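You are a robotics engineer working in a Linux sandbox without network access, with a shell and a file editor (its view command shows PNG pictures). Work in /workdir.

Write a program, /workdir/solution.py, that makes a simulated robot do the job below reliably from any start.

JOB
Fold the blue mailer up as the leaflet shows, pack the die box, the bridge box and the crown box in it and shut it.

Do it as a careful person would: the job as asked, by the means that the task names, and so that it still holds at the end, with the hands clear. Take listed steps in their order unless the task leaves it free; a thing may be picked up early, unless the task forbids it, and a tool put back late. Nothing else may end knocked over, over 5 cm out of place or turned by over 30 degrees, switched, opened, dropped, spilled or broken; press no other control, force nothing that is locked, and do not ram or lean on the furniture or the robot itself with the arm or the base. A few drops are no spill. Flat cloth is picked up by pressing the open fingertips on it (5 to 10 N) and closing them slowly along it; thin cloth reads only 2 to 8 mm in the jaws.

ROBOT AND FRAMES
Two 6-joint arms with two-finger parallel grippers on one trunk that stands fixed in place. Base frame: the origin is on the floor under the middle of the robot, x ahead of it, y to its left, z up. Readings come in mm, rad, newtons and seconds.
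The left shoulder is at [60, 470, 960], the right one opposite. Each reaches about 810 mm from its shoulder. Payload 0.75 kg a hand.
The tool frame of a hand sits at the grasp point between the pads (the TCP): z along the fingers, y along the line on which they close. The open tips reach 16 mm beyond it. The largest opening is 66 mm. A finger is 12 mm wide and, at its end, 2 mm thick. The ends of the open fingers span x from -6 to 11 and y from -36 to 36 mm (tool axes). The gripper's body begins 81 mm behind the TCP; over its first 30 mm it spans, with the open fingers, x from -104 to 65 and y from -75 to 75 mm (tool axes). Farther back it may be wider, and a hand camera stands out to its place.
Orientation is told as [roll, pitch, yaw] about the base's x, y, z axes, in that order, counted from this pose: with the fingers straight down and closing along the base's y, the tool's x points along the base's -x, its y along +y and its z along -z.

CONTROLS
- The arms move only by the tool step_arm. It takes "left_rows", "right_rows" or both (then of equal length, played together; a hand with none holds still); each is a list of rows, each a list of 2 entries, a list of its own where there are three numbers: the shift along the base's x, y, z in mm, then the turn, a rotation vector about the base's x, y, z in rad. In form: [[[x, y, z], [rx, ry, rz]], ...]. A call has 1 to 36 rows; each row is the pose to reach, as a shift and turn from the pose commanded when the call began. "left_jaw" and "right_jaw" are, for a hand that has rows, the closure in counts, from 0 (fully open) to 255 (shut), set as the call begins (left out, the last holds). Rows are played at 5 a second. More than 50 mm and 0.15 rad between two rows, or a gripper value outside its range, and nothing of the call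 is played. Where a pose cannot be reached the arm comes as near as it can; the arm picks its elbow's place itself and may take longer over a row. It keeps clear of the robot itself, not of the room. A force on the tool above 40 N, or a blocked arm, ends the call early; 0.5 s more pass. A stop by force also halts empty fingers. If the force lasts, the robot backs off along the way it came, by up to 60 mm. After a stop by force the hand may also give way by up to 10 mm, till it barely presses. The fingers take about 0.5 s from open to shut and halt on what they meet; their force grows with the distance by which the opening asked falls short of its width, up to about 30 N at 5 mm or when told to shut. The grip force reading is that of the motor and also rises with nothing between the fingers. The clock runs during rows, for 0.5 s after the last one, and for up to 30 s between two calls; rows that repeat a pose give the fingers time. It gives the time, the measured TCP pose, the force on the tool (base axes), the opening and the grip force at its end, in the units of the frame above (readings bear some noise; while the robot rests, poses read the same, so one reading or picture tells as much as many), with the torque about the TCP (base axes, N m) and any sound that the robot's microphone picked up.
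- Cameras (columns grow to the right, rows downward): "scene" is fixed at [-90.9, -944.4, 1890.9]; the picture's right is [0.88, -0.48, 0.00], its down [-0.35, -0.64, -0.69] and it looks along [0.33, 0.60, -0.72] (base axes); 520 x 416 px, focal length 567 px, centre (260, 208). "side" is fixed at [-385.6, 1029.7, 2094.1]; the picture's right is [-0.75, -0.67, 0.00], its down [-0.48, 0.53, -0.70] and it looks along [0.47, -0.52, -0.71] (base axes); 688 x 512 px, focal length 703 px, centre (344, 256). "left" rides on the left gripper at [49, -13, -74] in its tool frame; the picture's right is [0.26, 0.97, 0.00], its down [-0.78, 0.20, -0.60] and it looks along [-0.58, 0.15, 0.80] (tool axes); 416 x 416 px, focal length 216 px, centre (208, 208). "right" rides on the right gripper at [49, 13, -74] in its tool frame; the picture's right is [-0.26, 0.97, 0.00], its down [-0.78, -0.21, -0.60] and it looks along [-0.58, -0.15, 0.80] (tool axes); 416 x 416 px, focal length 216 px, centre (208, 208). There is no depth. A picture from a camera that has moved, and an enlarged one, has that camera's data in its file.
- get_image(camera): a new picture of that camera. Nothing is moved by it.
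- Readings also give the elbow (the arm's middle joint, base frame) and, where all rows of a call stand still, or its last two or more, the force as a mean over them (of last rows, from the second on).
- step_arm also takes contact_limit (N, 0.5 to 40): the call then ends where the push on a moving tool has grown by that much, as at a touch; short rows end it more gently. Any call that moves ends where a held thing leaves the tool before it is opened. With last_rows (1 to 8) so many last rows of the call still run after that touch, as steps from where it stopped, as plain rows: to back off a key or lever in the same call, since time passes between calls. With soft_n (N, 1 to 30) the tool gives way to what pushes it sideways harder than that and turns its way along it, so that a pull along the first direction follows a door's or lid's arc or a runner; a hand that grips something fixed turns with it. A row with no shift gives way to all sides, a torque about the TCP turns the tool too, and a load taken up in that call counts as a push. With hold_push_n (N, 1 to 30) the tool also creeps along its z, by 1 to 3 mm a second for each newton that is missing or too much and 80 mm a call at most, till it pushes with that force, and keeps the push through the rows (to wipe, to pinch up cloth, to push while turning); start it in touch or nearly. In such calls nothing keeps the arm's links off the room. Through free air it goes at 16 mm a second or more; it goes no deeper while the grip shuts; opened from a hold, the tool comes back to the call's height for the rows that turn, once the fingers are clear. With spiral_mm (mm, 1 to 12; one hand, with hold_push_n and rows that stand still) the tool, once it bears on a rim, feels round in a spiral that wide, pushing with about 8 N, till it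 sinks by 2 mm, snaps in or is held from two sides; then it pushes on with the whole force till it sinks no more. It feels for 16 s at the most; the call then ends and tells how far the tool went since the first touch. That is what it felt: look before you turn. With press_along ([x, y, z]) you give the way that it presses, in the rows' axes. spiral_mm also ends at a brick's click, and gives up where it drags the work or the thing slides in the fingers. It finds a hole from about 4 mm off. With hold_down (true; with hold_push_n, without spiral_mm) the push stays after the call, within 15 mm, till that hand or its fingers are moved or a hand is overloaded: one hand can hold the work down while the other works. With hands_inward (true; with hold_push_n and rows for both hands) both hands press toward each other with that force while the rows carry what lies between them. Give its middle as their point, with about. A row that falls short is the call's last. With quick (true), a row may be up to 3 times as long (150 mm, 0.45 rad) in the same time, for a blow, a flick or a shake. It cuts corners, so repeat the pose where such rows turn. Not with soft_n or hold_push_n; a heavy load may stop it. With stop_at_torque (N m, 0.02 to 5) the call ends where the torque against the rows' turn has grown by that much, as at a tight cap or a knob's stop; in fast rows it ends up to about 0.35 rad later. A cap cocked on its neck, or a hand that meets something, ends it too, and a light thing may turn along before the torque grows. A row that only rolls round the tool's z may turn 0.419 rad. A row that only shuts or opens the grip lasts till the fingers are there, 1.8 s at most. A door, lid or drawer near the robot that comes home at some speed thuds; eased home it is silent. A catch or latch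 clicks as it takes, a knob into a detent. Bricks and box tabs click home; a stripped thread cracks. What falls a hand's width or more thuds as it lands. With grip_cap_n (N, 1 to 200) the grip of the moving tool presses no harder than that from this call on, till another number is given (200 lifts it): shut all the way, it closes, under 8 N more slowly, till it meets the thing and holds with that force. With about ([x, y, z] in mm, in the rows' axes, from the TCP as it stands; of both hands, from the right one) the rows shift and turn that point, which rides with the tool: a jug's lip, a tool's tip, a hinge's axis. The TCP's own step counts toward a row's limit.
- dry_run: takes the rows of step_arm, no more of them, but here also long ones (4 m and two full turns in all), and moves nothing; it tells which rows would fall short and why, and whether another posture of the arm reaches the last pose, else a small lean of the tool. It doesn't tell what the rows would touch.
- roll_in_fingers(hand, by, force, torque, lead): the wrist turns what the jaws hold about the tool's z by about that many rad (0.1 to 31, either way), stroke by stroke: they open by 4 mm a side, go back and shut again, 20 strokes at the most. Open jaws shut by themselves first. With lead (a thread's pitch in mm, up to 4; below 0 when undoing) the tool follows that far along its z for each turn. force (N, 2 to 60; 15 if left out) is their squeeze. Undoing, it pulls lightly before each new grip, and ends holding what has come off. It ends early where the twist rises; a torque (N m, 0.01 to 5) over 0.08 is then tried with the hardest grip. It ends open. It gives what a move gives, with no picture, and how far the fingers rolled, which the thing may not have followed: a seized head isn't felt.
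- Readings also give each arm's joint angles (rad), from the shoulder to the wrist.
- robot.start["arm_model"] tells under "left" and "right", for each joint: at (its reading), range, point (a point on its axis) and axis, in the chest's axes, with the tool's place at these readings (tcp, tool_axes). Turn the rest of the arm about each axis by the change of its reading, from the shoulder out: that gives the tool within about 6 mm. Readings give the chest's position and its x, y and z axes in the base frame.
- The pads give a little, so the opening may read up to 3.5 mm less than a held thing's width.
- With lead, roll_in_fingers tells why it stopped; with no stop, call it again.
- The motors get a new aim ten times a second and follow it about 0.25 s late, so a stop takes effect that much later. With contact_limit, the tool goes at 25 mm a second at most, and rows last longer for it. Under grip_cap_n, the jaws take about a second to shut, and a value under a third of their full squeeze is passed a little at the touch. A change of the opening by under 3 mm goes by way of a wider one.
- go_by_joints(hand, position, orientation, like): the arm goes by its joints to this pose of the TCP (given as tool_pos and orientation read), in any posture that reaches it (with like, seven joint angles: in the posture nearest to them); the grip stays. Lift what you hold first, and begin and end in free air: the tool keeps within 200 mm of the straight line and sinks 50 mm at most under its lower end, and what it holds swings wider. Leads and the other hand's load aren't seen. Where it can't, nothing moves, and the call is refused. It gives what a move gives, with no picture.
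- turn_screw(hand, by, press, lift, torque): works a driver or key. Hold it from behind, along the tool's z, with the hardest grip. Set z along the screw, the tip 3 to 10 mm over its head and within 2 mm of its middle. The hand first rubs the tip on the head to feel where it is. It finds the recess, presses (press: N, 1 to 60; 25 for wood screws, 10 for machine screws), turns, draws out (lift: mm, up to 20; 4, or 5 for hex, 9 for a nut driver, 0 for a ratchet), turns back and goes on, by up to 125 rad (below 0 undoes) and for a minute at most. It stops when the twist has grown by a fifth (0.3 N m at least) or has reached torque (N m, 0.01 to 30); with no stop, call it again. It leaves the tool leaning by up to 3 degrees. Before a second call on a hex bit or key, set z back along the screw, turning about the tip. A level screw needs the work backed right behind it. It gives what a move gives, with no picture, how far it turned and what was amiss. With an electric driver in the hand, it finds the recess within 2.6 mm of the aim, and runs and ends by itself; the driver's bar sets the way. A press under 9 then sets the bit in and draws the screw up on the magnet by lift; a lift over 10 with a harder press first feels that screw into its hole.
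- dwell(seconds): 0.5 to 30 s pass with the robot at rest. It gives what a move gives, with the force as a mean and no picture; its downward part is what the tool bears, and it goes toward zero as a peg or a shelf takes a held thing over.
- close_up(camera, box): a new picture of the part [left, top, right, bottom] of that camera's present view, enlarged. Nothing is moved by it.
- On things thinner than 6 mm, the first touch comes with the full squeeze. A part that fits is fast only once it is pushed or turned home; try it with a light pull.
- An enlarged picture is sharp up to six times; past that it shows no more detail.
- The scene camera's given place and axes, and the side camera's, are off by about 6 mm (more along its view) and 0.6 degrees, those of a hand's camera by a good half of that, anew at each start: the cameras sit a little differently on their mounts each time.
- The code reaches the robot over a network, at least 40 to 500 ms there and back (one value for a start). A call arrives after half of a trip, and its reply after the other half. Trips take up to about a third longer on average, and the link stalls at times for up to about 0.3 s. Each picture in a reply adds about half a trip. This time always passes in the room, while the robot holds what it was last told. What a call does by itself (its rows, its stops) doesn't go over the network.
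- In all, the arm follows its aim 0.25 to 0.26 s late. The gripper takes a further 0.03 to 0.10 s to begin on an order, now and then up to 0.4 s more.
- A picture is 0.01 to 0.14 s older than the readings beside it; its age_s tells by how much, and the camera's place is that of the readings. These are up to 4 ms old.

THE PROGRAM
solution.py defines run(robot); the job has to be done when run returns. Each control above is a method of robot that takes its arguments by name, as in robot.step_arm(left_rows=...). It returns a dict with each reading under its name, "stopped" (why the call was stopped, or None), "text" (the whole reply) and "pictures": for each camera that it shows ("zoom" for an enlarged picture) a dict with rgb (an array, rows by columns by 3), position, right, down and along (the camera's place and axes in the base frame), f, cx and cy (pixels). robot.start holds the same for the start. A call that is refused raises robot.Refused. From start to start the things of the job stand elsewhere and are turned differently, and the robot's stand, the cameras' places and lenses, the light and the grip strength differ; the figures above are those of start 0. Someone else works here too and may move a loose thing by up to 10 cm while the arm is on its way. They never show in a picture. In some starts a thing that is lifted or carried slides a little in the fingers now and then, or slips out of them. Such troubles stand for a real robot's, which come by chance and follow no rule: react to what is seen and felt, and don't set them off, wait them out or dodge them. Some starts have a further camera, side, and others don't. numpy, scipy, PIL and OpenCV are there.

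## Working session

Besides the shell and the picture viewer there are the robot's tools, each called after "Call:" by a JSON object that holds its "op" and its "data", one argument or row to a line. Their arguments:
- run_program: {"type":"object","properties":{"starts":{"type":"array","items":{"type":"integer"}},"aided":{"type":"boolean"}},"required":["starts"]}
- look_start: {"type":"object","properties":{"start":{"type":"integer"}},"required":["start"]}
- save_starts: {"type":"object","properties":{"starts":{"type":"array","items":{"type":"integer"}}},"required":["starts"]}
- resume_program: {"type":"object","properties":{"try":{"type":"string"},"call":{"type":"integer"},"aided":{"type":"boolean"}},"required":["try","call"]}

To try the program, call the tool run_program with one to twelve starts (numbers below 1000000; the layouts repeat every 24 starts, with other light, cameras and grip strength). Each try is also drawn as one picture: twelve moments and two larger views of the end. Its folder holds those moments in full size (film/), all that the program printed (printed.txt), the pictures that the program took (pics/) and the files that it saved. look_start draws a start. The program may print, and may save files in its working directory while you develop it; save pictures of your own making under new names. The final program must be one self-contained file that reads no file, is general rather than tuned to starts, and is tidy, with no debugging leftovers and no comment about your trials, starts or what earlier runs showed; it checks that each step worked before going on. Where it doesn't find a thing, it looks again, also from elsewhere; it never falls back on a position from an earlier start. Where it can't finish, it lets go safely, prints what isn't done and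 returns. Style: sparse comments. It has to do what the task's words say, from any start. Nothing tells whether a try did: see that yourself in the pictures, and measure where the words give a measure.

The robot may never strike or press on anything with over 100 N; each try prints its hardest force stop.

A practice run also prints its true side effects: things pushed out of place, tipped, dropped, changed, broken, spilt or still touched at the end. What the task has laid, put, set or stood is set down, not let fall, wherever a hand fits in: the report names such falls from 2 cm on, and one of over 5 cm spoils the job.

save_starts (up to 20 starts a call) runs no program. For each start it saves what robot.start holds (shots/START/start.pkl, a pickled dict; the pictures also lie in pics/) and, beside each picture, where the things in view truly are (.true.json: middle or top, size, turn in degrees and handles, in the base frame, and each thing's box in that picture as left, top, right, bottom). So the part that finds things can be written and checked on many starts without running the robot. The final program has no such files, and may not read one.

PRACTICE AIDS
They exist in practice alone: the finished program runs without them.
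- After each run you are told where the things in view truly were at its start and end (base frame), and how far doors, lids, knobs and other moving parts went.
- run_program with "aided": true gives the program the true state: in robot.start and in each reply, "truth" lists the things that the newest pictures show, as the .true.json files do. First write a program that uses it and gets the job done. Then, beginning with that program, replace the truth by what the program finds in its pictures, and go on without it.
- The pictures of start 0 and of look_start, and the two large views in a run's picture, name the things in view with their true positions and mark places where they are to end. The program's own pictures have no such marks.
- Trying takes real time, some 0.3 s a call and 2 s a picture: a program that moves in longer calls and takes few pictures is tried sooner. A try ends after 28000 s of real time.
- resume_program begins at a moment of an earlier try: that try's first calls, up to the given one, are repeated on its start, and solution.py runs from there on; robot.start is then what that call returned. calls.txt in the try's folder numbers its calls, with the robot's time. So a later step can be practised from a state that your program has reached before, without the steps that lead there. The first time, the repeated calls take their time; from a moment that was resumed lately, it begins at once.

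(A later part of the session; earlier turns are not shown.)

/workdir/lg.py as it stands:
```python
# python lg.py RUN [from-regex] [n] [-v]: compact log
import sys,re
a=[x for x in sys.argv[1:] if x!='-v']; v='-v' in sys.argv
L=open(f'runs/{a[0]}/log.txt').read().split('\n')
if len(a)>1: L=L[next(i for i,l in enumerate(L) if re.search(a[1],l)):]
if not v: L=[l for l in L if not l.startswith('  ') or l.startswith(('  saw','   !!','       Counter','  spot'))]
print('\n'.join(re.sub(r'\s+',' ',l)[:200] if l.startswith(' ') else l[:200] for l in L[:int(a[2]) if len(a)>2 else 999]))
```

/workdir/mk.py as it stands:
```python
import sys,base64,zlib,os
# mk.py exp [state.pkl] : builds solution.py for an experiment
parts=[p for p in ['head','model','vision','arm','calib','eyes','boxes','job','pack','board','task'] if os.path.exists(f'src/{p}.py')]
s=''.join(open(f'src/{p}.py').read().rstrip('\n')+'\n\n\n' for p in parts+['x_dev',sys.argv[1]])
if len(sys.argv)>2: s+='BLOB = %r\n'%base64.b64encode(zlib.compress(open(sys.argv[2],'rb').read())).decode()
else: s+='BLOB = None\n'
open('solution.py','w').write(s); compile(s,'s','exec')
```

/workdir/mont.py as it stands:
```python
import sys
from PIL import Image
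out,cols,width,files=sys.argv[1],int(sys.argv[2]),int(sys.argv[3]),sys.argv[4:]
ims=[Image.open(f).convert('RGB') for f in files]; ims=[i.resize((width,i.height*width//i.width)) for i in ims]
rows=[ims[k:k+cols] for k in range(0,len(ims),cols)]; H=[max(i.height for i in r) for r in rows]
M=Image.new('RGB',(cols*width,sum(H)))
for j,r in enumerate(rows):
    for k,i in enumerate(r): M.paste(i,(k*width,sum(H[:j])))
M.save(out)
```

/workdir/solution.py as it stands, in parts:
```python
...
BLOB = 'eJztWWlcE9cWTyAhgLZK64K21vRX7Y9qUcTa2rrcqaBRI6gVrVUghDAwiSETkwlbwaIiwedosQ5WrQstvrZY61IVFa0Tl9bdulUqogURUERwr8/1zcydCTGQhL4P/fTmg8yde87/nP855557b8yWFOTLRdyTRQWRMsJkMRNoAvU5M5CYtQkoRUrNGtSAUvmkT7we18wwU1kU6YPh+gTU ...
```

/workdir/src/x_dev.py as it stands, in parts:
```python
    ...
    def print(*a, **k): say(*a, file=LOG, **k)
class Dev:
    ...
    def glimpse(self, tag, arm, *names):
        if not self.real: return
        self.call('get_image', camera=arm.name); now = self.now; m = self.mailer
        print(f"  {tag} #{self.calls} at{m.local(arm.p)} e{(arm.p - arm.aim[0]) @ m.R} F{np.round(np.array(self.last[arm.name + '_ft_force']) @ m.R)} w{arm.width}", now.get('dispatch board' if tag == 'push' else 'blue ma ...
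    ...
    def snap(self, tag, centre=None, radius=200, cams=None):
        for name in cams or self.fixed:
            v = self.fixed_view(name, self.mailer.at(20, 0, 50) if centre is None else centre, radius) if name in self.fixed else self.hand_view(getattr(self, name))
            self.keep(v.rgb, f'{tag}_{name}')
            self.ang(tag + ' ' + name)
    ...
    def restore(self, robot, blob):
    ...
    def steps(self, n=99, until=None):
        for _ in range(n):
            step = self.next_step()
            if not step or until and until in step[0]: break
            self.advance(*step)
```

```bash
cd /workdir && ls runs/110_start3/film runs/110_start0/film | tr '\n' ' '; ls runs/110_start3/pics | grep png | tail -22 | tr '\n' ' '; echo; ls runs/111_start3/pics | grep png | tr '\n' ' '; cat runs/110_start3/printed.txt | tail -5; sed -n 280,306p runs/110_start0/calls.txt | tr '\n' ';'
```

```text
runs/110_start0/film: 00_0s.png 01_21s.png 02_49s.png 03_76s.png 04_98s.png 05_132s.png 06_164s.png 07_210s.png 08_269s.png 09_336s.png 10_422s.png 11_522s.png  runs/110_start3/film: 00_0s.png 01_20s.png 02_48s.png 03_79s.png 04_104s.png 05_132s.png 06_165s.png 07_206s.png 08_257s.png 09_341s.png 10_424s.png 11_514s.png 335_zoom.png 336_zoom.png 337_left.png 348_left.png 363_zoom.png 364_zoom.png 365_left.png 370_zoom.png 371_zoom.png 372_left.png 376_zoom.png 377_zoom.png 378_left.png 380_zoom.png 381_zoom.png 382_left.png 384_zoom.png 385_zoom.png 386_left.png 388_zoom.png 389_zoom.png 390_left.png 
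338_left.png 340_zoom.png 342_zoom.png 344_zoom.png 346_zoom.png 349_zoom.png 351_zoom.png 353_zoom.png 355_zoom.png 357_zoom.png 358_left.png 360_zoom.png 362_zoom.png 364_zoom.png 366_zoom.png 368_zoom.png 369_right.png 371_zoom.png 373_zoom.png 375_zoom.png 377_zoom.png 380_zoom.png 381_zoom.png 382_zoom.png 383_left.png FAILED 346 Trouble('could not move the blank between the hands') {'push the board aside': 3, 'bring the blank into place': 2, 'raise the left inner wall': 2, 'fold the front wall': 2, 'move the blank between the hands': 7, 'sides': 5}
280 442.4 s get_image;281 447.2 s step_arm;282 451.1 s step_arm;283 453.5 s step_arm;284 454.4 s step_arm;285 459.0 s step_arm;286 460.3 s step_arm;287 461.6 s step_arm;288 465.2 s step_arm;289 466.2 s step_arm;290 466.3 s get_image;291 468.6 s step_arm;292 470.8 s step_arm;293 475.1 s step_arm;294 476.8 s step_arm;295 477.7 s step_arm;296 479.0 s step_arm;297 480.2 s step_arm;298 481.7 s step_arm;299 482.9 s step_arm;300 484.6 s step_arm;301 485.5 s step_arm;302 490.2 s step_arm;303 490.3 s close_up;304 490.6 s close_up;305 490.9 s get_image;306 502.8 s step_arm;
```

```bash
cd /workdir && python mont.py m.png 3 500 runs/110_start3/pics/348_left.png runs/111_start3/pics/358_left.png runs/110_start3/z16_look.png runs/111_start3/z24_tr.png runs/111_start3/z26_tr.png runs/111_start3/z27_tr.png; cat runs/110_start3/pics/348_left.true.json 2>/dev/null | head -c 1500
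```

```text
(no output)
```

View /workdir/m.png

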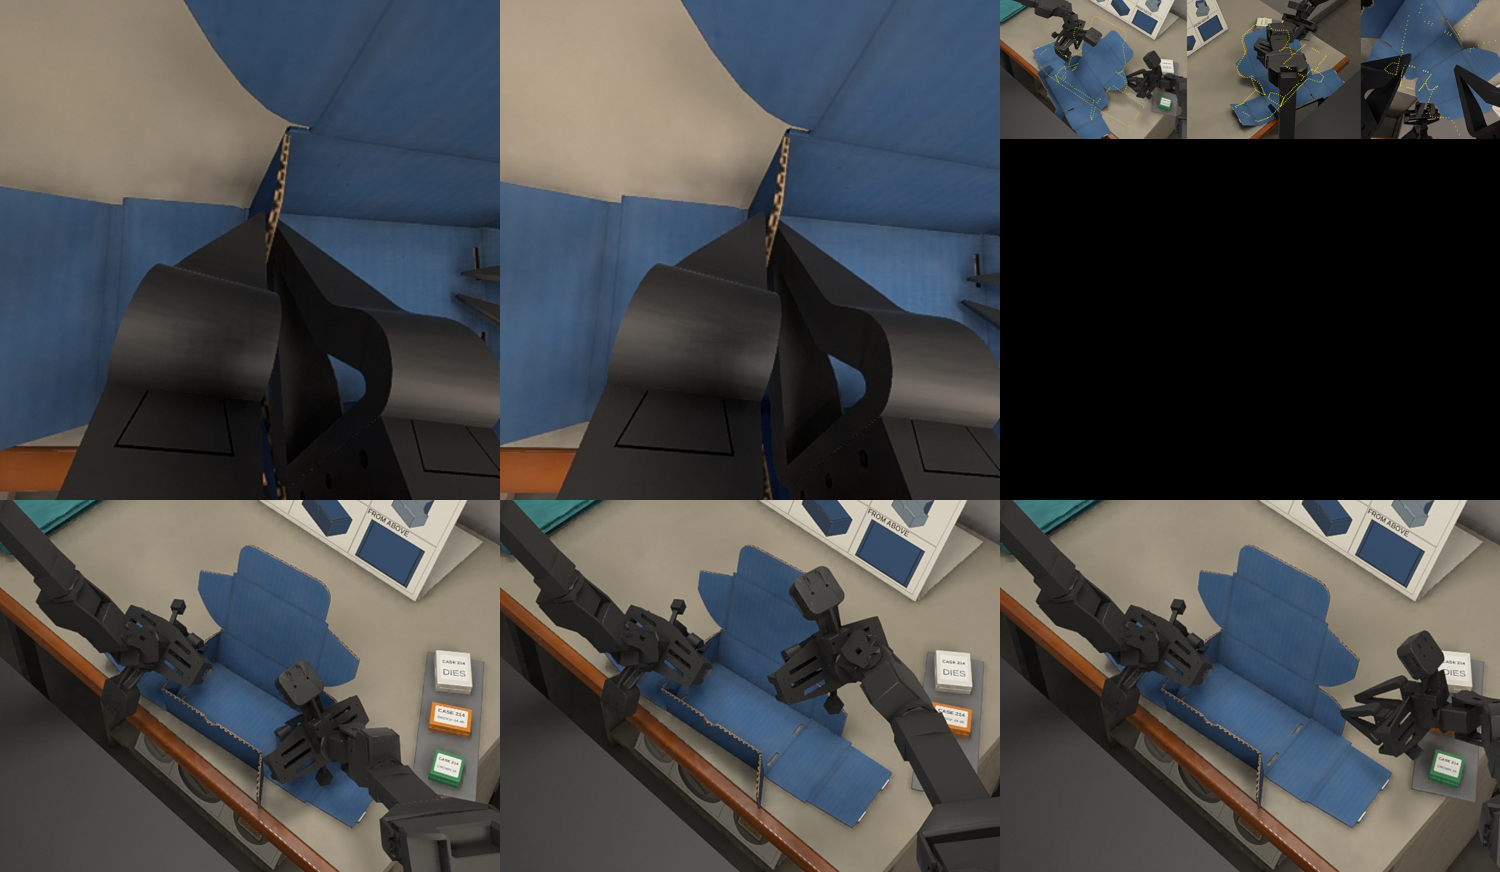

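```bash
cd /workdir && python lg.py 110_start1 'pack the' 60 -v | cut -c1-200 | head -60
```

```text
pack the die box
 spot die box [ 513.6 -213. 745. ] 159 e[ 2.6 -3. ] -0 z755.0 tilt0
 grasp (180, -4, 0) seat (8, 12) slant 13
 gripped #474 at[ 109.3 -294. 6.6] e[-1.8 -0.9 -1.3] F[-7. -2. 5.] w49.0 [358.0, 66.0, 741.0] 
 saw z29 #481 t781 [363.8 63.7] 7.9 e[ 5.8 -2.3 0.5] -0.1 0.56
 set #484 at[ 2. 34.4 11.8] e[-1.7 -1.7 -0.3] F[-1. -1. 6.] w49.0 [358.0, 66.0, 741.0] 
 spot die box [358.1 99.2 743. ] 97 local[-0.8 36. ] e[ 5.1 -0.8] -2 z753.0 tilt0
pack the bridge box
 spot bridge box [ 553.5 -137.1 745. ] 153 e[ 3.5 -3.1] 0 z754.0 tilt0
 spot bridge box [ 553.8 -136.6 745. ] 153 e[ 3.8 -2.6] 0 z754.0 tilt0
 spot bridge box [ 553.8 -136.6 745. ] 153 e[ 3.8 -2.6] 0 z754.0 tilt0
 spot bridge box [ 554.8 -137.2 745. ] 153 e[ 4.8 -3.2] 0 z754.0 tilt0
 spot bridge box [ 554.1 -136.1 745. ] 153 e[ 4.1 -2.1] 0 z754.0 tilt0
the bridge box was not packed: the bridge box kept moving
 spot bridge box [ 553.8 -136.6 745. ] 153 e[ 3.8 -2.6] 0 z754.0 tilt0
pack the bridge box
 spot bridge box [ 552.6 -136.5 745. ] 153 e[ 2.6 -2.5] 0 z754.0 tilt0
 spot bridge box [ 553.7 -135.8 745. ] 153 e[ 3.7 -1.8] 0 z754.0 tilt0
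 grasp (0, -24, 0) seat (24, 12) slant 12
 gripped #535 at[ 161.9 -223.7 9.6] e[1.3 0.1 0.1] F[-6. -4. 3.] w54.8 [358.0, 66.0, 741.0] 
 saw z30 #543 t913 [363.9 63.9] 7.8 e[ 5.9 -2.1 0.5] -0.2 0.69 ri=95(91)
 set #549 at[ 28.7 -27.2 17.3] e[0.7 1.6 5.1] F[ -7. -13. 10.] w54.8 [359.0, 69.0, 741.0] 
 spot bridge box [393.7 39.5 743. ] 98 local[ 26.2 -28.3] e[ 4.7 -3.5] 0 z752.0 tilt0
pack the crown box
 spot crown box [591.1 -66.9 745. ] 145 e[ 4.1 -2.9] -1 z754.0 tilt0
 spot crown box [590.4 -67.8 745. ] 145 e[ 3.4 -3.8] -1 z754.0 tilt0
 spot crown box [592.6 -65.9 745. ] 145 e[ 5.6 -1.9] -1 z754.0 tilt0
 spot crown box [591.1 -66.3 745. ] 146 e[ 4.1 -2.3] -0 z754.0 tilt0
 spot crown box [591.1 -66.3 745. ] 146 e[ 4.1 -2.3] -0 z754.0 tilt0
the crown box was not packed: the crown box kept moving
 spot crown box [591.9 -66.7 745. ] 146 e[ 4.9 -2.7] -0 z754.0 tilt0
pack the crown box
 spot crown box [591.6 -67.2 745. ] 145 e[ 4.6 -3.2] -1 z754.0 tilt0
 spot crown box [591.5 -66.4 745. ] 145 e[ 4.5 -2.4] -1 z754.0 tilt0
 spot crown box [591.8 -65.9 745. ] 145 e[ 4.8 -1.9] -1 z754.0 tilt0
 spot crown box [591.1 -66.8 745. ] 145 e[ 4.1 -2.8] -1 z754.0 tilt0
 spot crown box [591.8 -65.9 745. ] 145 e[ 4.8 -1.9] -1 z754.0 tilt0
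the crown box was not packed: the crown box kept moving
 spot crown box [592.3 -66.3 745. ] 145 e[ 5.3 -2.3] -1 z754.0 tilt0
pack the crown box
 spot crown box [592.1 -65.5 745. ] 145 e[ 5.1 -1.5] -1 z754.0 tilt0
 spot crown box [591.2 -67.6 745. ] 145 e[ 4.2 -3.6] -1 z754.0 tilt0
 spot crown box [591.9 -66.7 745. ] 146 e[ 4.9 -2.7] -0 z754.0 tilt0
 spot crown box [592.6 -66.5 745. ] 146 e[ 5.6 -2.5] -0 z754.0 tilt0
 spot crown box [591.8 -65.8 745. ] 145 e[ 4.8 -1.8] -1 z754.0 tilt0
the crown box was not packed: the crown box kept moving
 spot crown box [591.9 -66.7 745. ] 145 e[ 4.9 -2.7] -1 z754.0 tilt0
pack the crown box
 spot crown box [592.4 -67.1 745. ] 145 e[ 5.4 -3.1] -1 z754.0 tilt0
 spot crown box [590.8 -67.2 745. ] 145 e[ 3.8 -3.2] -1 z754.0 tilt0
 spot crown box [591.6 -67.1 745. ] 145 e[ 4.6 -3.1] -1 z754.0 tilt0
 spot crown box [591.9 -66.6 745. ] 145 e[ 4.9 -2.6] -1 z754.0 tilt0
 spot crown box [591.9 -66.6 745. ] 145 e[ 4.9 -2.6] -1 z754.0 tilt0
the crown box was not packed: the crown box kept moving
 spot crown box [591.8 -65.9 745. ] 145 e[ 4.8 -1.9] -1 z754.0 tilt0
pack the crown box
 spot crown box [591.1 -66.8 745. ] 145 e[ 4.1 -2.8] -1 z754.0 tilt0
 spot crown box [591.9 -66.7 745. ] 146 e[ 4.9 -2.7] -0 z754.0 tilt0
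 spot crown box [592.3 -67. 745. ] 145 e[ 5.3 -3. ] -1 z754.0 tilt0
 spot crown box [591. -66. 745.] 146 e[ 4. -2.] -0 z754.0 tilt0
```

```bash
cd /workdir && python lg.py 110_start7 | cut -c1-170 | awk '/^ saw/{sub(/ saw /,"");print "   " $0; next}{print}' | head -150
```

```text
calibration misfit [0.5 0.7 0.8 1.  0.7 0.2 0.8 0.8 0.5 0.4]
 spot bridge box [504. -75.4 745. ] 82 e[-4. 0.6] 1 z754.0 tilt0
 spot die box [587.7 -87.4 745. ] 88 e[-4.3 1.6] 1 z755.0 tilt0
 spot crown box [424.8 -64.1 745. ] 76 e[-4.2 -0.1] 1 z754.0 tilt0
 spot board [506.4 -78.1 740. ] 83 e[-6.6 -1.1] 2 z742.0 tilt0
bounds 282.0 -222.0
   z0 #32 t53 [395.9 243.1] -13.4 e[-7.1 -0.9 0.5] 0.6 0.88
push the board aside
 spot board [ 523.7 -155.4 740. ] 106 e[-4.3 -1.4] 2 z742.0 tilt0
   z1 #60 t98 [395.9 243. ] -13.3 e[-7.1 -1. 0.5] 0.7 0.88
raise the left back ear
   z2 #78 t136 [395.9 226. ] -9.3 e[-6.1 -1. -0.5] 0.7 0.92 lbe=19
fold the left back ear
   z3 #92 t170 [394.2 223.4] -9.3 e[-6.8 -0.6 -0.5] 0.7 0.86 lbe=85
bring the blank into place
   z4 #104 t189 [403.6 150.5] 7.6 e[-6.4 -0.5 -0.5] 0.6 0.83
raise the left inner wall
   z5 #122 t225 [412.8 150.4] 10.4 e[-6.2 -0.6 -0.5] 0.4 0.85 li=21
raise the left inner wall
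 !! 130 stopped in row 2 (left hand): the force on the tool passed its limit at 40 [array([-2., 1., 11.]), array([1., 4., 1.])] []
could not raise the left inner wall: a move was cut short: stopped in row 2 (left hand): the force on the tool passed its limit at 40 N (the readings are from after the s
   z6 #136 t254 [429.5 137.8] 14.5 e[-6.5 -0.2 -0.5] 0.5 0.87
bring the blank into place
   z7 #149 t276 [409.9 149.6] 8.2 e[-6.1 -0.4 0.5] 0.2 0.85
raise the left inner wall
   z8 #166 t310 [418.2 148.1] 10.9 e[-6.8 -0.9 -0.5] 0.9 0.86 li=37
raise the front wall
 !! 176 stopped in row 10 (left hand): the held thing left the tool; the commanded [array([ 9., -5., 2.]), array([-1., -0., -0.])] []
could not raise the front wall: a move was cut short: stopped in row 10 (left hand): the held thing left the tool; the commanded pose is now the measured one
   z9 #182 t341 [435.4 150.8] 7.0 e[-6.6 -0.2 -0.5] 1.0 0.89 fr=11
bring the blank into place
   z10 #195 t364 [406.2 149.5] 8.0 e[-6.8 -0.5 -0.5] 0.0 0.85
fold the front wall
 Counter({'the platform': 37, 'q5+': 22, 'q5-': 11, 'q4-': 10, 'q3+': 8, 'q3-': 2})
could not fold the front wall: the hands cannot get at the front
   z11 #199 t368 [406. 149.3] 8.0 e[-7. -0.7 -0.5] 0.0 0.85
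make room to fold the front wall
   z12 #211 t389 [403.5 150.1] 7.6 e[-6.5 -0.9 -0.5] 0.6 0.84
fold the front wall
 Counter({'the platform': 37, 'q5+': 22, 'q5-': 11, 'q4-': 10, 'q3+': 8, 'q3-': 2})
could not fold the front wall: the hands cannot get at the front
   z13 #215 t393 [403.3 150. ] 7.6 e[-6.7 -1. -0.5] 0.6 0.86
make room to fold the front wall
   z14 #230 t418 [412.4 152.7] 7.8 e[-6.6 -0.3 -0.5] 0.8 0.86
fold the front wall
   z15 #243 t448 [410. 158.2] 7.0 e[-47. 0.2 -0.5] 13.0 0.06 fr=87(16)
   z16 #243 t448 [450.7 158.3] -5.5 e[-6.3 0.3 -0.5] 0.5 0.73 fr=32(16)
bring the blank into place
   z17 #256 t471 [416.3 153. ] 7.9 e[-6.7 -1. -0.5] 0.9 0.84 fr=16 lbe=81
fold the front wall
   z18 #269 t498 [414.4 151.7] 7.8 e[-38.6 -1.3 -0.5] 10.8 0.05 fr=88(37) ba=-3(1)
   z19 #269 t498 [447.1 152.9] -2.6 e[-5.9 -0.1 -0.5] 0.4 0.87 fr=37
bring the blank into place
   z20 #281 t520 [414.8 150.7] 8.0 e[-6.2 -0.3 0.5] 1.0 0.85
fold the front wall
   z21 #293 t546 [426.4 150.2] 4.4 e[-6.6 -0.8 -0.5] 0.4 0.85 fr=65(63)
fold the left front ear
   z22 #312 t591 [426.9 149.2] 4.0 e[-6.1 0.2 0.5] 1.0 0.85 lfe=82(79)
prop the front wall on its right ear
   z23 #330 t630 [429. 149.9] 3.5 e[-6. -1.1 -5.5] 0.5 0.73 fr=75(70) lfe=82(79) rfe=-63(-66) rbe=4?
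fold the left back ear
   z24 #344 t664 [428.7 148.7] 2.7 e[-6.3 -0.3 -5.5] 0.7 0.74 lfe=83(79) lbe=86(89) rw=4?
move the blank between the hands
   z25 #357 t682 [383.5 117.4] 5.1 e[-5.5 -0.6 -4.5] 1.1 0.72 lfe=83(79) ro=4(-0)
fold the back wall
 Counter({'q2-': 4, "finger ('front_ear', 1)": 3, "body ('front_ear', 1)": 2, 'q5-': 1})
 Counter({'q4-': 5, 'q2-': 4, 'q5+': 1})
   z26 #381 t733 [381.7 116.3] 5.3 e[-5.3 -0.7 -0.5] 0.3 0.79 fr=81 ba=68 rbe=5(1)
fold the left outer wall
hook 50
   z27 #395 t763 [380.2 115.3] 5.6 e[-5.8 -0.7 -0.5] 0.6 0.73 lo=44?
stand the back wall up
   z28 #400 t772 [377.4 110.6] 6.8 e[-5.6 -2.4 -1.5] 0.8 0.71 ba=87 lt=-2(1)
fold the left wall top
   z29 #427 t805 [375.2 107.3] 8.3 e[-5.8 -1.7 -0.5] 0.3 0.72 lo=49? lt=49? rfe=-67 rbe=5(1)
lock the left side
   z30 #454 t850 [375.2 109.1] 7.5 e[-4.8 -1.9 -0.5] 0.5 0.62 lfe=83(90) lo=90 lt=79 li=105(101) rw=0
press the left side home
 !! 460 None ['heard: click, click']
   z31 #467 t871 [375.3 109.5] 7.4 e[-4.7 -1.5 0.5] 0.4 0.64 lfe=83(89) lt=86(88) li=94(91) ro=-0
let go of the mailer
   z32 #476 t889 [388.7 120.9] 2.8 e[-5.3 -1.1 0.5] 0.8 0.83 lfe=90?
steady the mailer from the left
   z33 #488 t913 [384.9 118.1] 4.9 e[-5.1 -0.9 -0.5] 0.9 0.72 fr=86(84)
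fold the right back ear
   z34 #498 t938 [385.7 118.5] 5.2 e[-5.3 -0.5 -0.5] 0.2 0.74 rbe=93
fold the right front ear
   z35 #508 t958 [385.5 118.8] 5.1 e[-4.5 -0.2 -0.5] 1.1 0.68 rfe=89(86)
fold the right side
   z37 #535 t1001 [387.6 119.4] 5.7 e[-5.4 -0.6 0.5] 0.7 0.68 ro=47? rt=45(47) ri=27(24)
draw the mailer to the right hand
   z38 #540 t1010 [358.9 98.8] 4.5 e[-4.1 -1.2 -0.5] 0.5 0.68 ri=28(24)
lock the right side
   z39 #569 t1055 [356.2 95.5] 3.0 e[-4.8 -0.5 -0.5] 1.0 0.66 ro=90? rt=79 ri=101
press the right side home
 !! 575 None ['heard: click, click']
   z40 #582 t1082 [355.7 95.8] 3.1 e[-5.3 -0.2 -0.5] 1.1 0.68 rt=86 ri=94?
let go of the mailer
   z41 #591 t1101 [367.3 62.2] 10.1 e[-5.7 -0.8 0.5] 1.1 0.59
pack the die box
 spot die box [ 602.5 -128.8 745. ] 112 e[-2.5 3.2] 1 z755.0 tilt0
   z42 #609 t1129 [368.3 62.4] 10.3 e[-4.7 -0.6 0.5] 1.3 0.57
 spot die box [362.3 97.3 743. ] 100 local[ 0.3 35.4] e[-5.7 -1.7] -0 z753.0 tilt0
pack the bridge box
 spot bridge box [ 518.2 -152.1 745. ] 104 e[-4.8 1.9] 0 z754.0 tilt0
   z43 #633 t1165 [366.6 63. ] 10.1 e[-6.4 -1. 0.5] 1.1 0.64
 spot bridge box [399.4 39.4 743. ] 102 local[ 28.1 -28.9] e[-4.6 -0.6] 1 z752.0 tilt0
pack the crown box
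 spot crown box [ 443.1 -174.5 745. ] 99 e[-2.9 -0.5] 2 z754.0 tilt0
   z44 #662 t1203 [368.1 62.8] 10.1 e[-4.9 -1.2 0.5] 1.1 0.61
 spot crown box [354. 37.3 743. ] 100 local[-18.3 -22.7] e[-5. -0.7] 0 z752.0 tilt0
bring the mailer into place for the lid
   z45 #685 t1241 [365.5 126.5] 4.2 e[-5.5 -1.5 0.5] 0.2 0.60
steady the mailer from the left
   z46 #695 t1260 [362.4 130.2] 4.5 e[-5.6 -0.8 -0.5] 0.5 0.61
fold the tuck flap
   z47 #711 t1297 [363.3 129.3] 4.8 e[-4.7 -1.7 -0.5] 0.8 0.65 tu=47
fold the right wing
   z48 #721 t1322 [364.8 132.4] 5.6 e[-5.2 0.4 -0.5] 0.6 0.60 rw=91(94)
let go of the mailer
   z49 #730 t1339 [360. 126.5] 3.4 e[-5. -2.5 0.5] 0.4 0.64
steady the mailer from the right
   z50 #740 t1356 [363.5 130.8] 4.7 e[-5.5 -1.2 -0.5] 0.7 0.58
fold the left wing
   z51 #751 t1380 [368.4 127.8] 2.0 e[-5.6 -0.2 -0.5] 0.0 0.56 lw=91
let go of the mailer
   z52 #760 t1398 [358.6 124.8] 8.0 e[-5.4 -0.2 0.5] 1.0 0.61
shut the lid
   z53 #787 t1442 [348.6 120. ] 8.6 e[ 0.6 -32. 0.5] 2.6 0.10 ba=84(90) li=41(35) tu=70(94)
   z54 #787 t1442 [341.8 150. ] 7.0 e[-6.2 -2. 0.5] 1.0 0.38 ba=84(90) li=44(35) tu=85(94)
   z55 #791 t1453 [362.4 126.6] 8.2 e[-10.6 -34.4 0.5] 13.2 0.05 ba=84(90) li=42(34) tu=85(94)
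   z56 #791 t1453 [366.5 158.1] -4.4 e[-6.5 -2.9 0.5] 0.6 0.42 ba=84(90) li=43(34) tu=86(94)
bring the mailer back into place
 Counter({'finger tuck': 20, 'q4-': 6, 'body tuck': 4})
could not bring the mailer back into place: the hands cannot get at the front
   z57 #797 t1467 [367.2 158. ] -4.6 e[-6.8 -3. 0.5] 0.4 0.38 ba=83(90) li=37(24) tu=86(75)
   z58 #797 t1467 [367.1 158. ] -4.7 e[-6.9 -3. 0.5] 0.3 0.43 ba=83(90) li=35(24) tu=85(75) lw=95(92)
bring the mailer back into place
 Counter({'finger tuck': 20, 'q4-': 6, 'body tuck': 4})
could not bring the mailer back into place: the hands cannot get at the front
   z59 #803 t1476 [367.1 158.1] -4.6 e[-6.9 -2.9 0.5] 0.4 0.41 ba=84(90) li=33(24) tu=85(75) lw=96(92)
bring the mailer back into place
 Counter({'finger tuck': 20, 'q4-': 6, 'body tuck': 4})
could not bring the mailer back into place: the hands cannot get at the front
   z60 #807 t1480 [367.1 158.2] -4.6 e[-6.9 -2.8 0.5] 0.4 0.42 ba=84(90) li=33(24) tu=84(75) lw=96(92) rw=95
bring the mailer back into place
 Counter({'finger tuck': 20, 'q4-': 6, 'body tuck': 4})
could not bring the mailer back into place: the hands cannot get at the front
   z61 #811 t1484 [367.5 158.3] -4.6 e[-6.5 -2.7 0.5] 0.4 0.40 ba=85(90) li=32(24) tu=84(75) lw=96(92)
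   z62 #811 t1484 [367.4 158.5] -4.6 e[-6.6 -2.5 0.5] 0.4 0.40 ba=84(90) li=32(24) tu=84(75) lw=96(92)
```

```bash
cd /workdir && python lg.py 110_start7 '^shut the lid' 18 -v | cut -c1-200; python lg.py 110_start7 | cut -c1-170 | tail -n +151 | head -60; for s in 19 21 26 29 33; do python lg.py 110_start$s '^shut the lid' 11 -v | cut -c1-150 | grep -v Counter; done
```

```text
shut the lid
 left z[0.0, -0.28, -0.96]>[-0.05, -0.28, -0.96] x[-0. 1. -0.3] other at[ -0. -83.5 66.9] z[0.0, 0.62, -0.79] x[-1. 0. -0.] gap 27
 entry #769 at[ 5.4 13.2 103.2] e[15.9 3.2 5.3] F[ 1. -1. 7.] w66.1 [364.0, 125.0, 741.0] 35.2 113.2
 settled #773 at[ -2.5 12.8 102.1] e[8.1 2.8 4.1] F[ 6. 8. 14.] w66.0 [364.0, 124.0, 741.0] 28.1 113.3
 in #775 at[-8.8 13.2 91.6] e[6.6 3.2 4.8] F[ 6. -4. 7.] w65.9 [364.0, 124.0, 741.0] 38.6 114.2
 in #777 at[-11.7 12.4 81.6] e[8.9 2.4 3.3] F[ 3. -1. 12.] w65.9 [364.0, 124.0, 741.0] 47.0 115.4
 down #779 at[ 6.4 9.5 82.1] e[23.4 -0.5 12.5] F[ 2. 6. 16.] w65.9 [364.0, 124.0, 741.0] 35.6 131.0
 free #781 at[-66.6 8.7 218.5] e[ 0.4 -1.3 -1.1] F[ 1. 0. -4.] w65.9 [309.0, 132.0, 741.0] 18.7 75.3
 saw z53 #787 t1442 [348.6 120. ] 8.6 e[ 0.6 -32. 0.5] 2.6 0.10 ba=84(90) li=41(35) tu=70(94)
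 saw z54 #787 t1442 [341.8 150. ] 7.0 e[-6.2 -2. 0.5] 1.0 0.38 ba=84(90) li=44(35) tu=85(94)
 saw z55 #791 t1453 [362.4 126.6] 8.2 e[-10.6 -34.4 0.5] 13.2 0.05 ba=84(90) li=42(34) tu=85(94)
 saw z56 #791 t1453 [366.5 158.1] -4.4 e[-6.5 -2.9 0.5] 0.6 0.42 ba=84(90) li=43(34) tu=86(94)
bring the mailer back into place
 Counter({'finger tuck': 20, 'q4-': 6, 'body tuck': 4})
could not bring the mailer back into place: the hands cannot get at the front
 saw z57 #797 t1467 [367.2 158. ] -4.6 e[-6.8 -3. 0.5] 0.4 0.38 ba=83(90) li=37(24) tu=86(75)
 saw z58 #797 t1467 [367.1 158. ] -4.7 e[-6.9 -3. 0.5] 0.3 0.43 ba=83(90) li=35(24) tu=85(75) lw=95(92)
bring the mailer back into place
 saw z63 #815 t1489 [367.1 158.3] -4.6 e[-6.9 -2.7 0.5] 0.4 0.41 ba=85(90) li=32(24) tu=84(75) lw=96(92)
bring the mailer back into place
 Counter({'finger tuck': 20, 'q4-': 6, 'body tuck': 4})
could not bring the mailer back into place: the hands cannot get at the front
 saw z64 #819 t1493 [367.1 158.1] -4.6 e[-6.9 -2.9 0.5] 0.4 0.42 ba=85(90) li=33(24) tu=84(75) lw=96(92) rw=97(93)
shut the lid
 saw z65 #847 t1546 [371.3 157.7] -0.8 e[ 14.3 -3.3 -44.5] -3.8 0.07 li=38(75) tu=42(75) lw=96(92) rw=97(93)
 saw z66 #847 t1546 [378.6 156.7] 7.0 e[ 21.6 -4.3 -44.5] 4.0 0.07 li=38(75) tu=74 lw=96(92) rw=97(93)
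 saw z67 #851 t1557 [375.4 158.5] 0.1 e[ 15.4 -1.5 -47.5] -1.9 0.07 ba=84(91) li=24(69) tu=91(72) lw=96(92) rw=97(93)
 saw z68 #851 t1557 [383.8 151.6] 3.6 e[ 23.8 -8.4 -47.5] 1.6 0.08 ba=84(91) li=29(69) tu=86(72) lw=96(92) rw=97(93)
 saw z69 #855 t1570 [367. 162.4] -4.1 e[ 5. 12.4 -14.5] -40.1 0.05 ba=84(90) tu=45(72) lw=96(92) rw=97(93)
 saw z70 #855 t1570 [363.2 154.8] 37.3 e[ 1.2 4.8 -14.5] 1.3 0.28 ba=84(90) li=22(29) tu=70 lw=96(92)
Traceback (most recent call last):
<run_path>.Trouble: the mailer was lost from sight


shut the lid
 left z[0.0, -0.28, -0.96]>[-0.05, -0.28, -0.96] x[-0. 1. -0.3] other at[ -0. -83.5 66.9] z[0.0, 0.62, -0.79] x[-1. -0. -0.] gap 27
 entry #745 at[ -2.9 12. 100. ] e[7.7 2. 2.1] F[-1. -1. 6.] w66.0 [357.0, 120.0, 741.0] 60.5 110.4
 settled #749 at[-8.7 11.6 97.2] e[ 1.9 1.6 -0.8] F[-6. 10. 1.] w66.0 [357.0, 120.0, 741.0] 59.2 103.2
 in #751 at[-11.9 10.4 89.1] e[3.7 0.4 2.3] F[ 3. -6. -1.] w66.0 [357.0, 120.0, 741.0] 65.4 104.8
 in #753 at[-15.4 11. 80.2] e[5.3 1. 1.8] F[ 0. -3. 5.] w66.0 [357.0, 120.0, 741.0] 70.2 105.0
 down #755 at[-17.5 12.6 68.6] e[-0.5 2.6 -1.1] F[-7. 6. 6.] w65.6 [357.0, 120.0, 741.0] 98.5 80.2
 free #757 at[-68.1 9.9 217.4] e[-1. -0.1 -2.2] F[ 0. 1. -7.] w65.8 [357.0, 120.0, 741.0] 98.4 80.2
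 saw z44 #763 t1340 [360.8 123. ] 7.3 e[3.8 3. 0.5] 0.3 0.63 li=96(98) tu=68(80) li=95(91)
press the lid home
 press #767 at[-26.4 -0. 64.9] e[-1.4 -0. -1. ] F[ 2. -3. 7.] w14.4 [357.0, 120.0, 741.0] 98.5 80.2 84.0 None
shut the lid
 left z[-0.0, -0.28, -0.96]>[-0.05, -0.28, -0.96] x[-0. 1. -0.3] other at[ 0. -83.5 66.9] z[-0.0, 0.62, -0.79] x[-1. 0. 0.] gap 27
 entry #685 at[-5.1 11.4 99.2] e[5.1 1.4 1.4] F[-2. -2. 5.] w66.3 [359.0, 123.0, 741.0] 63.5 111.5
 settled #689 at[-10.1 12.7 95.4] e[ 0.1 2.7 -2.5] F[-5. 7. 3.] w66.3 [359.0, 123.0, 741.0] 61.4 103.4
 in #691 at[-11.4 11.8 87.6] e[3.7 1.8 0.8] F[ 4. -8. -3.] w66.3 [359.0, 123.0, 741.0] 67.1 107.9
 in #693 at[-14.5 12.2 79.1] e[5.6 2.2 0.7] F[-0. -0. 6.] w66.3 [359.0, 123.0, 741.0] 71.0 107.3
 down #695 at[-18.8 12.6 68.4] e[-1.8 2.6 -1.2] F[-6. 8. 6.] w65.3 [359.0, 123.0, 741.0] 98.6 80.0
 free #697 at[-68. 10.6 219.2] e[-1. 0.6 -0.4] F[ 1. -0. -5.] w66.0 [360.0, 122.0, 741.0] 98.5 80.1
 saw z42 #703 t1248 [360.1 122.8] 8.6 e[ 0.1 -0.2 0.5] 0.6 0.60 li=94(98) tu=85(80)
press the lid home
 press #707 at[-26.1 0.3 65. ] e[-1.1 0.3 -0.9] F[1. 0. 6.] w14.5 [359.0, 124.0, 741.0] 98.6 80.0 83.8 83.8
shut the lid
 left z[0.0, -0.28, -0.96]>[-0.05, -0.28, -0.96] x[-0. 1. -0.3] other at[ -0. -83.5 66.9] z[0.0, 0.62, -0.79] x[-1. -0. -0.] gap 27
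 entry #611 at[-2.1 13.1 99.4] e[8.2 3.1 1.5] F[-1. -1. 6.] w66.0 [357.0, 123.0, 741.0] 61.8 108.1
 settled #615 at[-10.5 11.2 97. ] e[-0.2 1.2 -0.9] F[-8. 9. 2.] w66.0 [357.0, 123.0, 742.0] 63.7 95.4
 in #617 at[-10. 9.9 89.2] e[ 5.2 -0.1 2.4] F[ 4. -8. -3.] w66.0 [358.0, 123.0, 741.0] 70.7 102.1
 in #619 at[-14.9 11.1 79.8] e[5.4 1.1 1.5] F[-1. -2. 6.] w66.0 [358.0, 123.0, 741.0] 77.5 98.2
 down #621 at[-17.2 13.3 66.8] e[-0.1 3.3 -2.9] F[-7. 7. 5.] w65.5 [358.0, 123.0, 741.0] 98.7 80.0
 free #623 at[-66.4 11.2 216.6] e[ 0.6 1.2 -3. ] F[ 1. 0. -4.] w66.0 [358.0, 123.0, 741.0] 98.6 80.0
 saw z39 #629 t1046 [361.5 122. ] 5.7 e[ 3.5 -2. 0.5] -0.3 0.62 li=97 tu=78
press the lid home
 press #633 at[-26.9 0.6 63.6] e[-1.9 0.6 -2.2] F[ 1. -3. 6.] w14.2 [358.0, 124.0, 741.0] 98.7 80.0 83.9 None
shut the lid
 left z[-0.0, -0.28, -0.96]>[-0.05, -0.28, -0.96] x[-0. 1. -0.3] other at[ 0. -83.5 66.9] z[-0.0, 0.62, -0.79] x[-1. -0. 0.] gap 27
 entry #681 at[ -5.3 10.6 100.5] e[5.4 0.6 2.6] F[-1. -3. 6.] w66.0 [360.0, 130.0, 741.0] 62.0 108.6
 settled #685 at[-11.7 11.5 96.4] e[-1. 1.5 -1.5] F[-3. 1. -3.] w66.0 [360.0, 130.0, 741.0] 61.3 100.6
 in #687 at[-11.8 11.7 87.8] e[3.8 1.7 0.9] F[ 4. -8. -2.] w66.0 [360.0, 130.0, 741.0] 68.4 105.7
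 in #689 at[-15.4 12.1 81. ] e[5.3 2.1 2.6] F[-1. -1. 5.] w66.0 [360.0, 130.0, 741.0] 74.2 103.8
 down #691 at[-17.9 12.7 68. ] e[-0.9 2.7 -1.6] F[-8. 7. 6.] w65.8 [361.0, 130.0, 741.0] 98.7 80.0
 free #693 at[-67. 10.8 217.9] e[ 0. 0.8 -1.7] F[ 1. 1. -4.] w66.0 [361.0, 130.0, 742.0] 98.6 80.0
 saw z44 #699 t1089 [360.8 126.2] 5.2 e[-0.2 -2.8 0.5] -0.8 0.49 li=96(99) tu=68(80)
press the lid home
 press #703 at[-25.6 0.4 64.7] e[-0.6 0.4 -1.1] F[ 1. -1. 8.] w14.5 [361.0, 129.0, 741.0] 98.7 80.0 83.8 83.7
shut the lid
 left z[0.0, -0.28, -0.96]>[-0.05, -0.28, -0.96] x[-0. 1. -0.3] other at[ -0. -83.5 66.9] z[0.0, 0.62, -0.79] x[-1. -0. -0.] gap 27
 entry #640 at[ -2.2 10.8 102. ] e[7.5 0.8 4.1] F[-1. -2. 5.] w66.0 [365.0, 123.0, 741.0] 59.2 109.8
 settled #644 at[-11.1 10.6 96.9] e[-1.3 0.6 -0.9] F[-1. -1. -3.] w65.9 [365.0, 123.0, 741.0] 60.7 98.9
 in #646 at[-10.9 11.2 87. ] e[3.8 1.2 0.3] F[ 4. -7. -2.] w66.0 [365.0, 123.0, 741.0] 68.3 105.1
 in #648 at[-15.1 12.3 77.9] e[ 4.7 2.3 -0.3] F[-1. -2. 5.] w65.9 [366.0, 123.0, 741.0] 74.4 103.7
 down #650 at[-18.4 12.8 67.1] e[-1.4 2.8 -2.5] F[-6. 6. 4.] w65.2 [366.0, 123.0, 741.0] 98.6 80.0
 free #652 at[-66.2 9.7 218.6] e[ 0.8 -0.3 -1. ] F[ 1. -0. -6.] w65.5 [366.0, 123.0, 741.0] 98.5 80.1
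 resync right [1. 0.5 0.7 0.5]
 saw z41 #659 t1317 [360.8 125.8] 6.3 e[-5.2 1.8 0.5] 0.3 0.59 li=97 tu=78
press the lid home
```

```bash
cd /workdir && sed -n 1,75p src/model.py; ls runs/110_start7/pics | grep png | awk -F_ '$1>=850 && $1<=905' | tr '\n' ' '; ls runs/110_start7/film
```

```text
# ---------------------------------------------------------------- the mailer
# Mailer axes: u toward the lid, v to the left, w up from the card's middle plane.
TABLE = 740.0
CARD = 3.0
HALF_U, HALF_V, WALL = 56.5, 88.25, 65.0


def _mirror(half):
    return half + [(u, -v) for u, v in reversed(half)]


def _arc(u, v, r, a0, a1, n):
    return [(u + r * np.cos(a), v + r * np.sin(a)) for a in np.radians(np.linspace(a0, a1, n))]


def _panels():
    """name: (parent, a point on the crease, direction away from it, outline)"""
    ear = [(59.9, 85), (59.9, 133.7), (63.5, 137.3), (103.3, 137.3), (117.2, 113.1), (119.7, 85)]
    wing = [(125.0, 76.7), (126.5, 86.6), (129.9, 96.5), (135.8, 105.8), (144.8, 114.5), (156.4, 124),
            (169.7, 133.4), (204.5, 133.4), (225.0, 76.7)]
    out = {
        'base': (None, (0, 0), (1, 0), _mirror([(-HALF_U, HALF_V), (HALF_U, HALF_V)])),
        'front': ('base', (-HALF_U, 0), (-1, 0), _mirror([(-121.5, 86), (-HALF_U, 86)])),
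        'back': ('base', (HALF_U, 0), (1, 0), _mirror([(HALF_U, 86), (121.5, 86)])),
        'lid': ('back', (121.5, 0), (1, 0), _mirror([(121.5, 78), (231.3, 78)])),
        'tuck': ('lid', (231.3, 0), (1, 0), _mirror([(231.3, 72.7)] + _arc(268.5, 50.7, 22, 90, 0, 5))),
    }
    for s in (1, -1):
        def side(points, su=1):
            return [(su * u, s * v) for u, v in points]
        out['front_ear', s] = ('front', (0, 85 * s), (0, s), side(ear, -1))
        out['back_ear', s] = ('back', (0, 85 * s), (0, s), side(ear))
        out['wing', s] = ('lid', (0, 76.7 * s), (0, s), side(wing))
        out['outer', s] = ('base', (0, HALF_V * s), (0, s),
                           side([(-58, HALF_V), (-58, 153.25), (58, 153.25), (58, HALF_V)]))
        out['top', s] = (('outer', s), (0, 153.25 * s), (0, s),
                         side([(-53.8, 153.25), (-53.8, 160.25), (53.8, 160.25), (53.8, 153.25)]))
        out['inner', s] = (('top', s), (0, 160.25 * s), (0, s),
                           side([(-53.8, 160.25), (-50.8, 223.2), (50.8, 223.2), (53.8, 160.25)]))
    return out


PANELS = _panels()
NAMES = list(PANELS)
INDEX = {n: i for i, n in enumerate(NAMES)}
PARENT = [INDEX.get(PANELS[n][0], -1) for n in NAMES]
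PIVOT = np.array([[*PANELS[n][1], 0] for n in NAMES], float)
AXIS = np.cross([[*PANELS[n][2], 0] for n in NAMES], [0, 0, 1.0])
OUTLINE = [np.array(PANELS[n][3], float) for n in NAMES]
MOVES = np.eye(len(NAMES), dtype=bool)
for _i in range(1, len(NAMES)):
    MOVES[_i] |= MOVES[PARENT[_i]]


def _inside(i, uv, margin=0.0):
    """Which of these points of the flat blank lie in panel i, grown by margin."""
    a = OUTLINE[i]
    e = np.roll(a, -1, 0) - a
    n = np.column_stack([e[:, 1], -e[:, 0]]) / np.linalg.norm(e, axis=1)[:, None]
    n *= np.sign(((a - a.mean(0)) * n).sum(1))[:, None]
    return (uv @ n.T - (a * n).sum(1) < margin).all(-1)


def _edge_samples(step=4.0):
    """Rows of panel, u, v, outward normal, and the crease that the edge lies on (0 for a cut edge)."""
    rows = []

    def add(i, a, b, centre, sign=1):
        a, b = np.asarray(a, float), np.asarray(b, float)
        length = np.linalg.norm(b - a)
        n = np.array([b[1] - a[1], a[0] - b[0]]) / length
        n *= sign * np.sign(n @ (a - centre))
        count = max(1, int(length / step))
        for t in (np.arange(count) + 0.5) / count:
            p = a + t * (b - a)
850_zoom.png 851_left.png 853_zoom.png 854_zoom.png 855_left.png 859_zoom.png 860_zoom.png 861_left.png 865_zoom.png 866_zoom.png 867_left.png 869_zoom.png 870_zoom.png 871_left.png 873_zoom.png 874_zoom.png 875_left.png 877_zoom.png 878_zoom.png 879_left.png 881_zoom.png 882_zoom.png 883_left.png 892_left.png 897_left.png 899_left.png 901_left.png 903_left.png 905_left.png 00_0s.png
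01_42s.png
02_89s.png
03_148s.png
04_242s.png
05_377s.png
06_526s.png
07_688s.png
08_850s.png
09_1049s.png
10_1297s.png
11_1572s.png
```

```bash
cd /workdir && ls runs/110_start7/pics | grep png | awk -F_ '$1>=810 && $1<=850' | tr '\n' ' '; grep -n "get_image" runs/110_start7/calls.txt | awk '$1+0>=760 && $1+0<=790' | tr '\n' ';'; ls runs/110_start26/pics | grep png | tail -16 | tr '\n' ' '
```

```text
812_zoom.png 813_zoom.png 814_left.png 821_zoom.png 822_zoom.png 823_right.png 832_left.png 836_left.png 838_left.png 840_left.png 842_left.png 844_left.png 849_zoom.png 850_zoom.png 760:760 1399.1 s get_image;769:769 1418.6 s get_image;773:773 1422.5 s get_image;775:775 1424.9 s get_image;777:777 1427.2 s get_image;779:779 1431.3 s get_image;781:781 1434.6 s get_image;787:787 1444.0 s get_image;655_zoom.png 656_zoom.png 657_right.png 667_left.png 671_left.png 673_left.png 675_left.png 677_left.png 679_left.png 683_zoom.png 684_zoom.png 685_left.png 689_left.png 693_zoom.png 694_zoom.png 695_left.png 
```

```bash
cd /workdir && python mont.py m.png 4 400 runs/110_start7/pics/{832,836,840,842}_left.png runs/110_start26/pics/{667,671,675,677}_left.png
```

```text
(no output)
```

View /workdir/m.png

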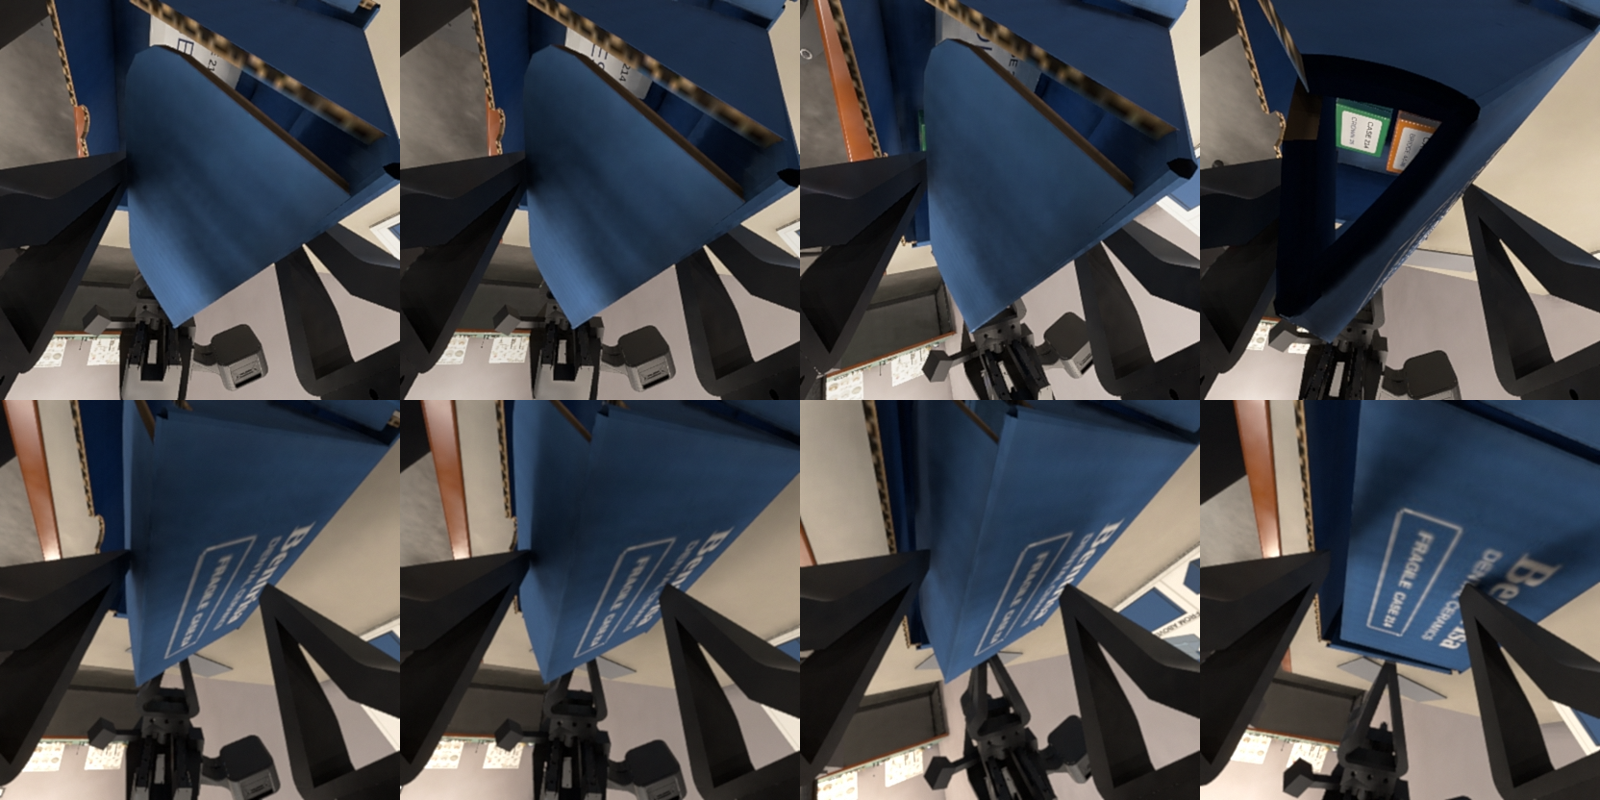

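```bash
cd /workdir
cat > src/e52.py <<'EOF'
class X(Dev, Job):
    def move(self, paths, **k):
        if self.tracing and self.holder and self.left in paths and len(paths[self.left]) > 5 and k.get('speed') == 50:
            for pose in paths[self.left]:
                super().move({self.left: [pose]}, **k); self.glimpse('t', self.left, 'lid', 'tuck', 'back')
                if self.n < 0: self.snap('t', cams=['side'])
        else: super().move(paths, **k)
    tracing = True
def run(robot):
    import traceback
    b = X.__new__(X).restore(robot, BLOB)
    print(b.mailer['lid'], b.mailer['tuck'], b.mailer['back']); b.snap('s')
    try: b.steps(1)
    except Exception as e: print(traceback.format_exc())
EOF
python mk.py e52 runs/110_start7/state_760.pkl
```

```text
(no output)
```

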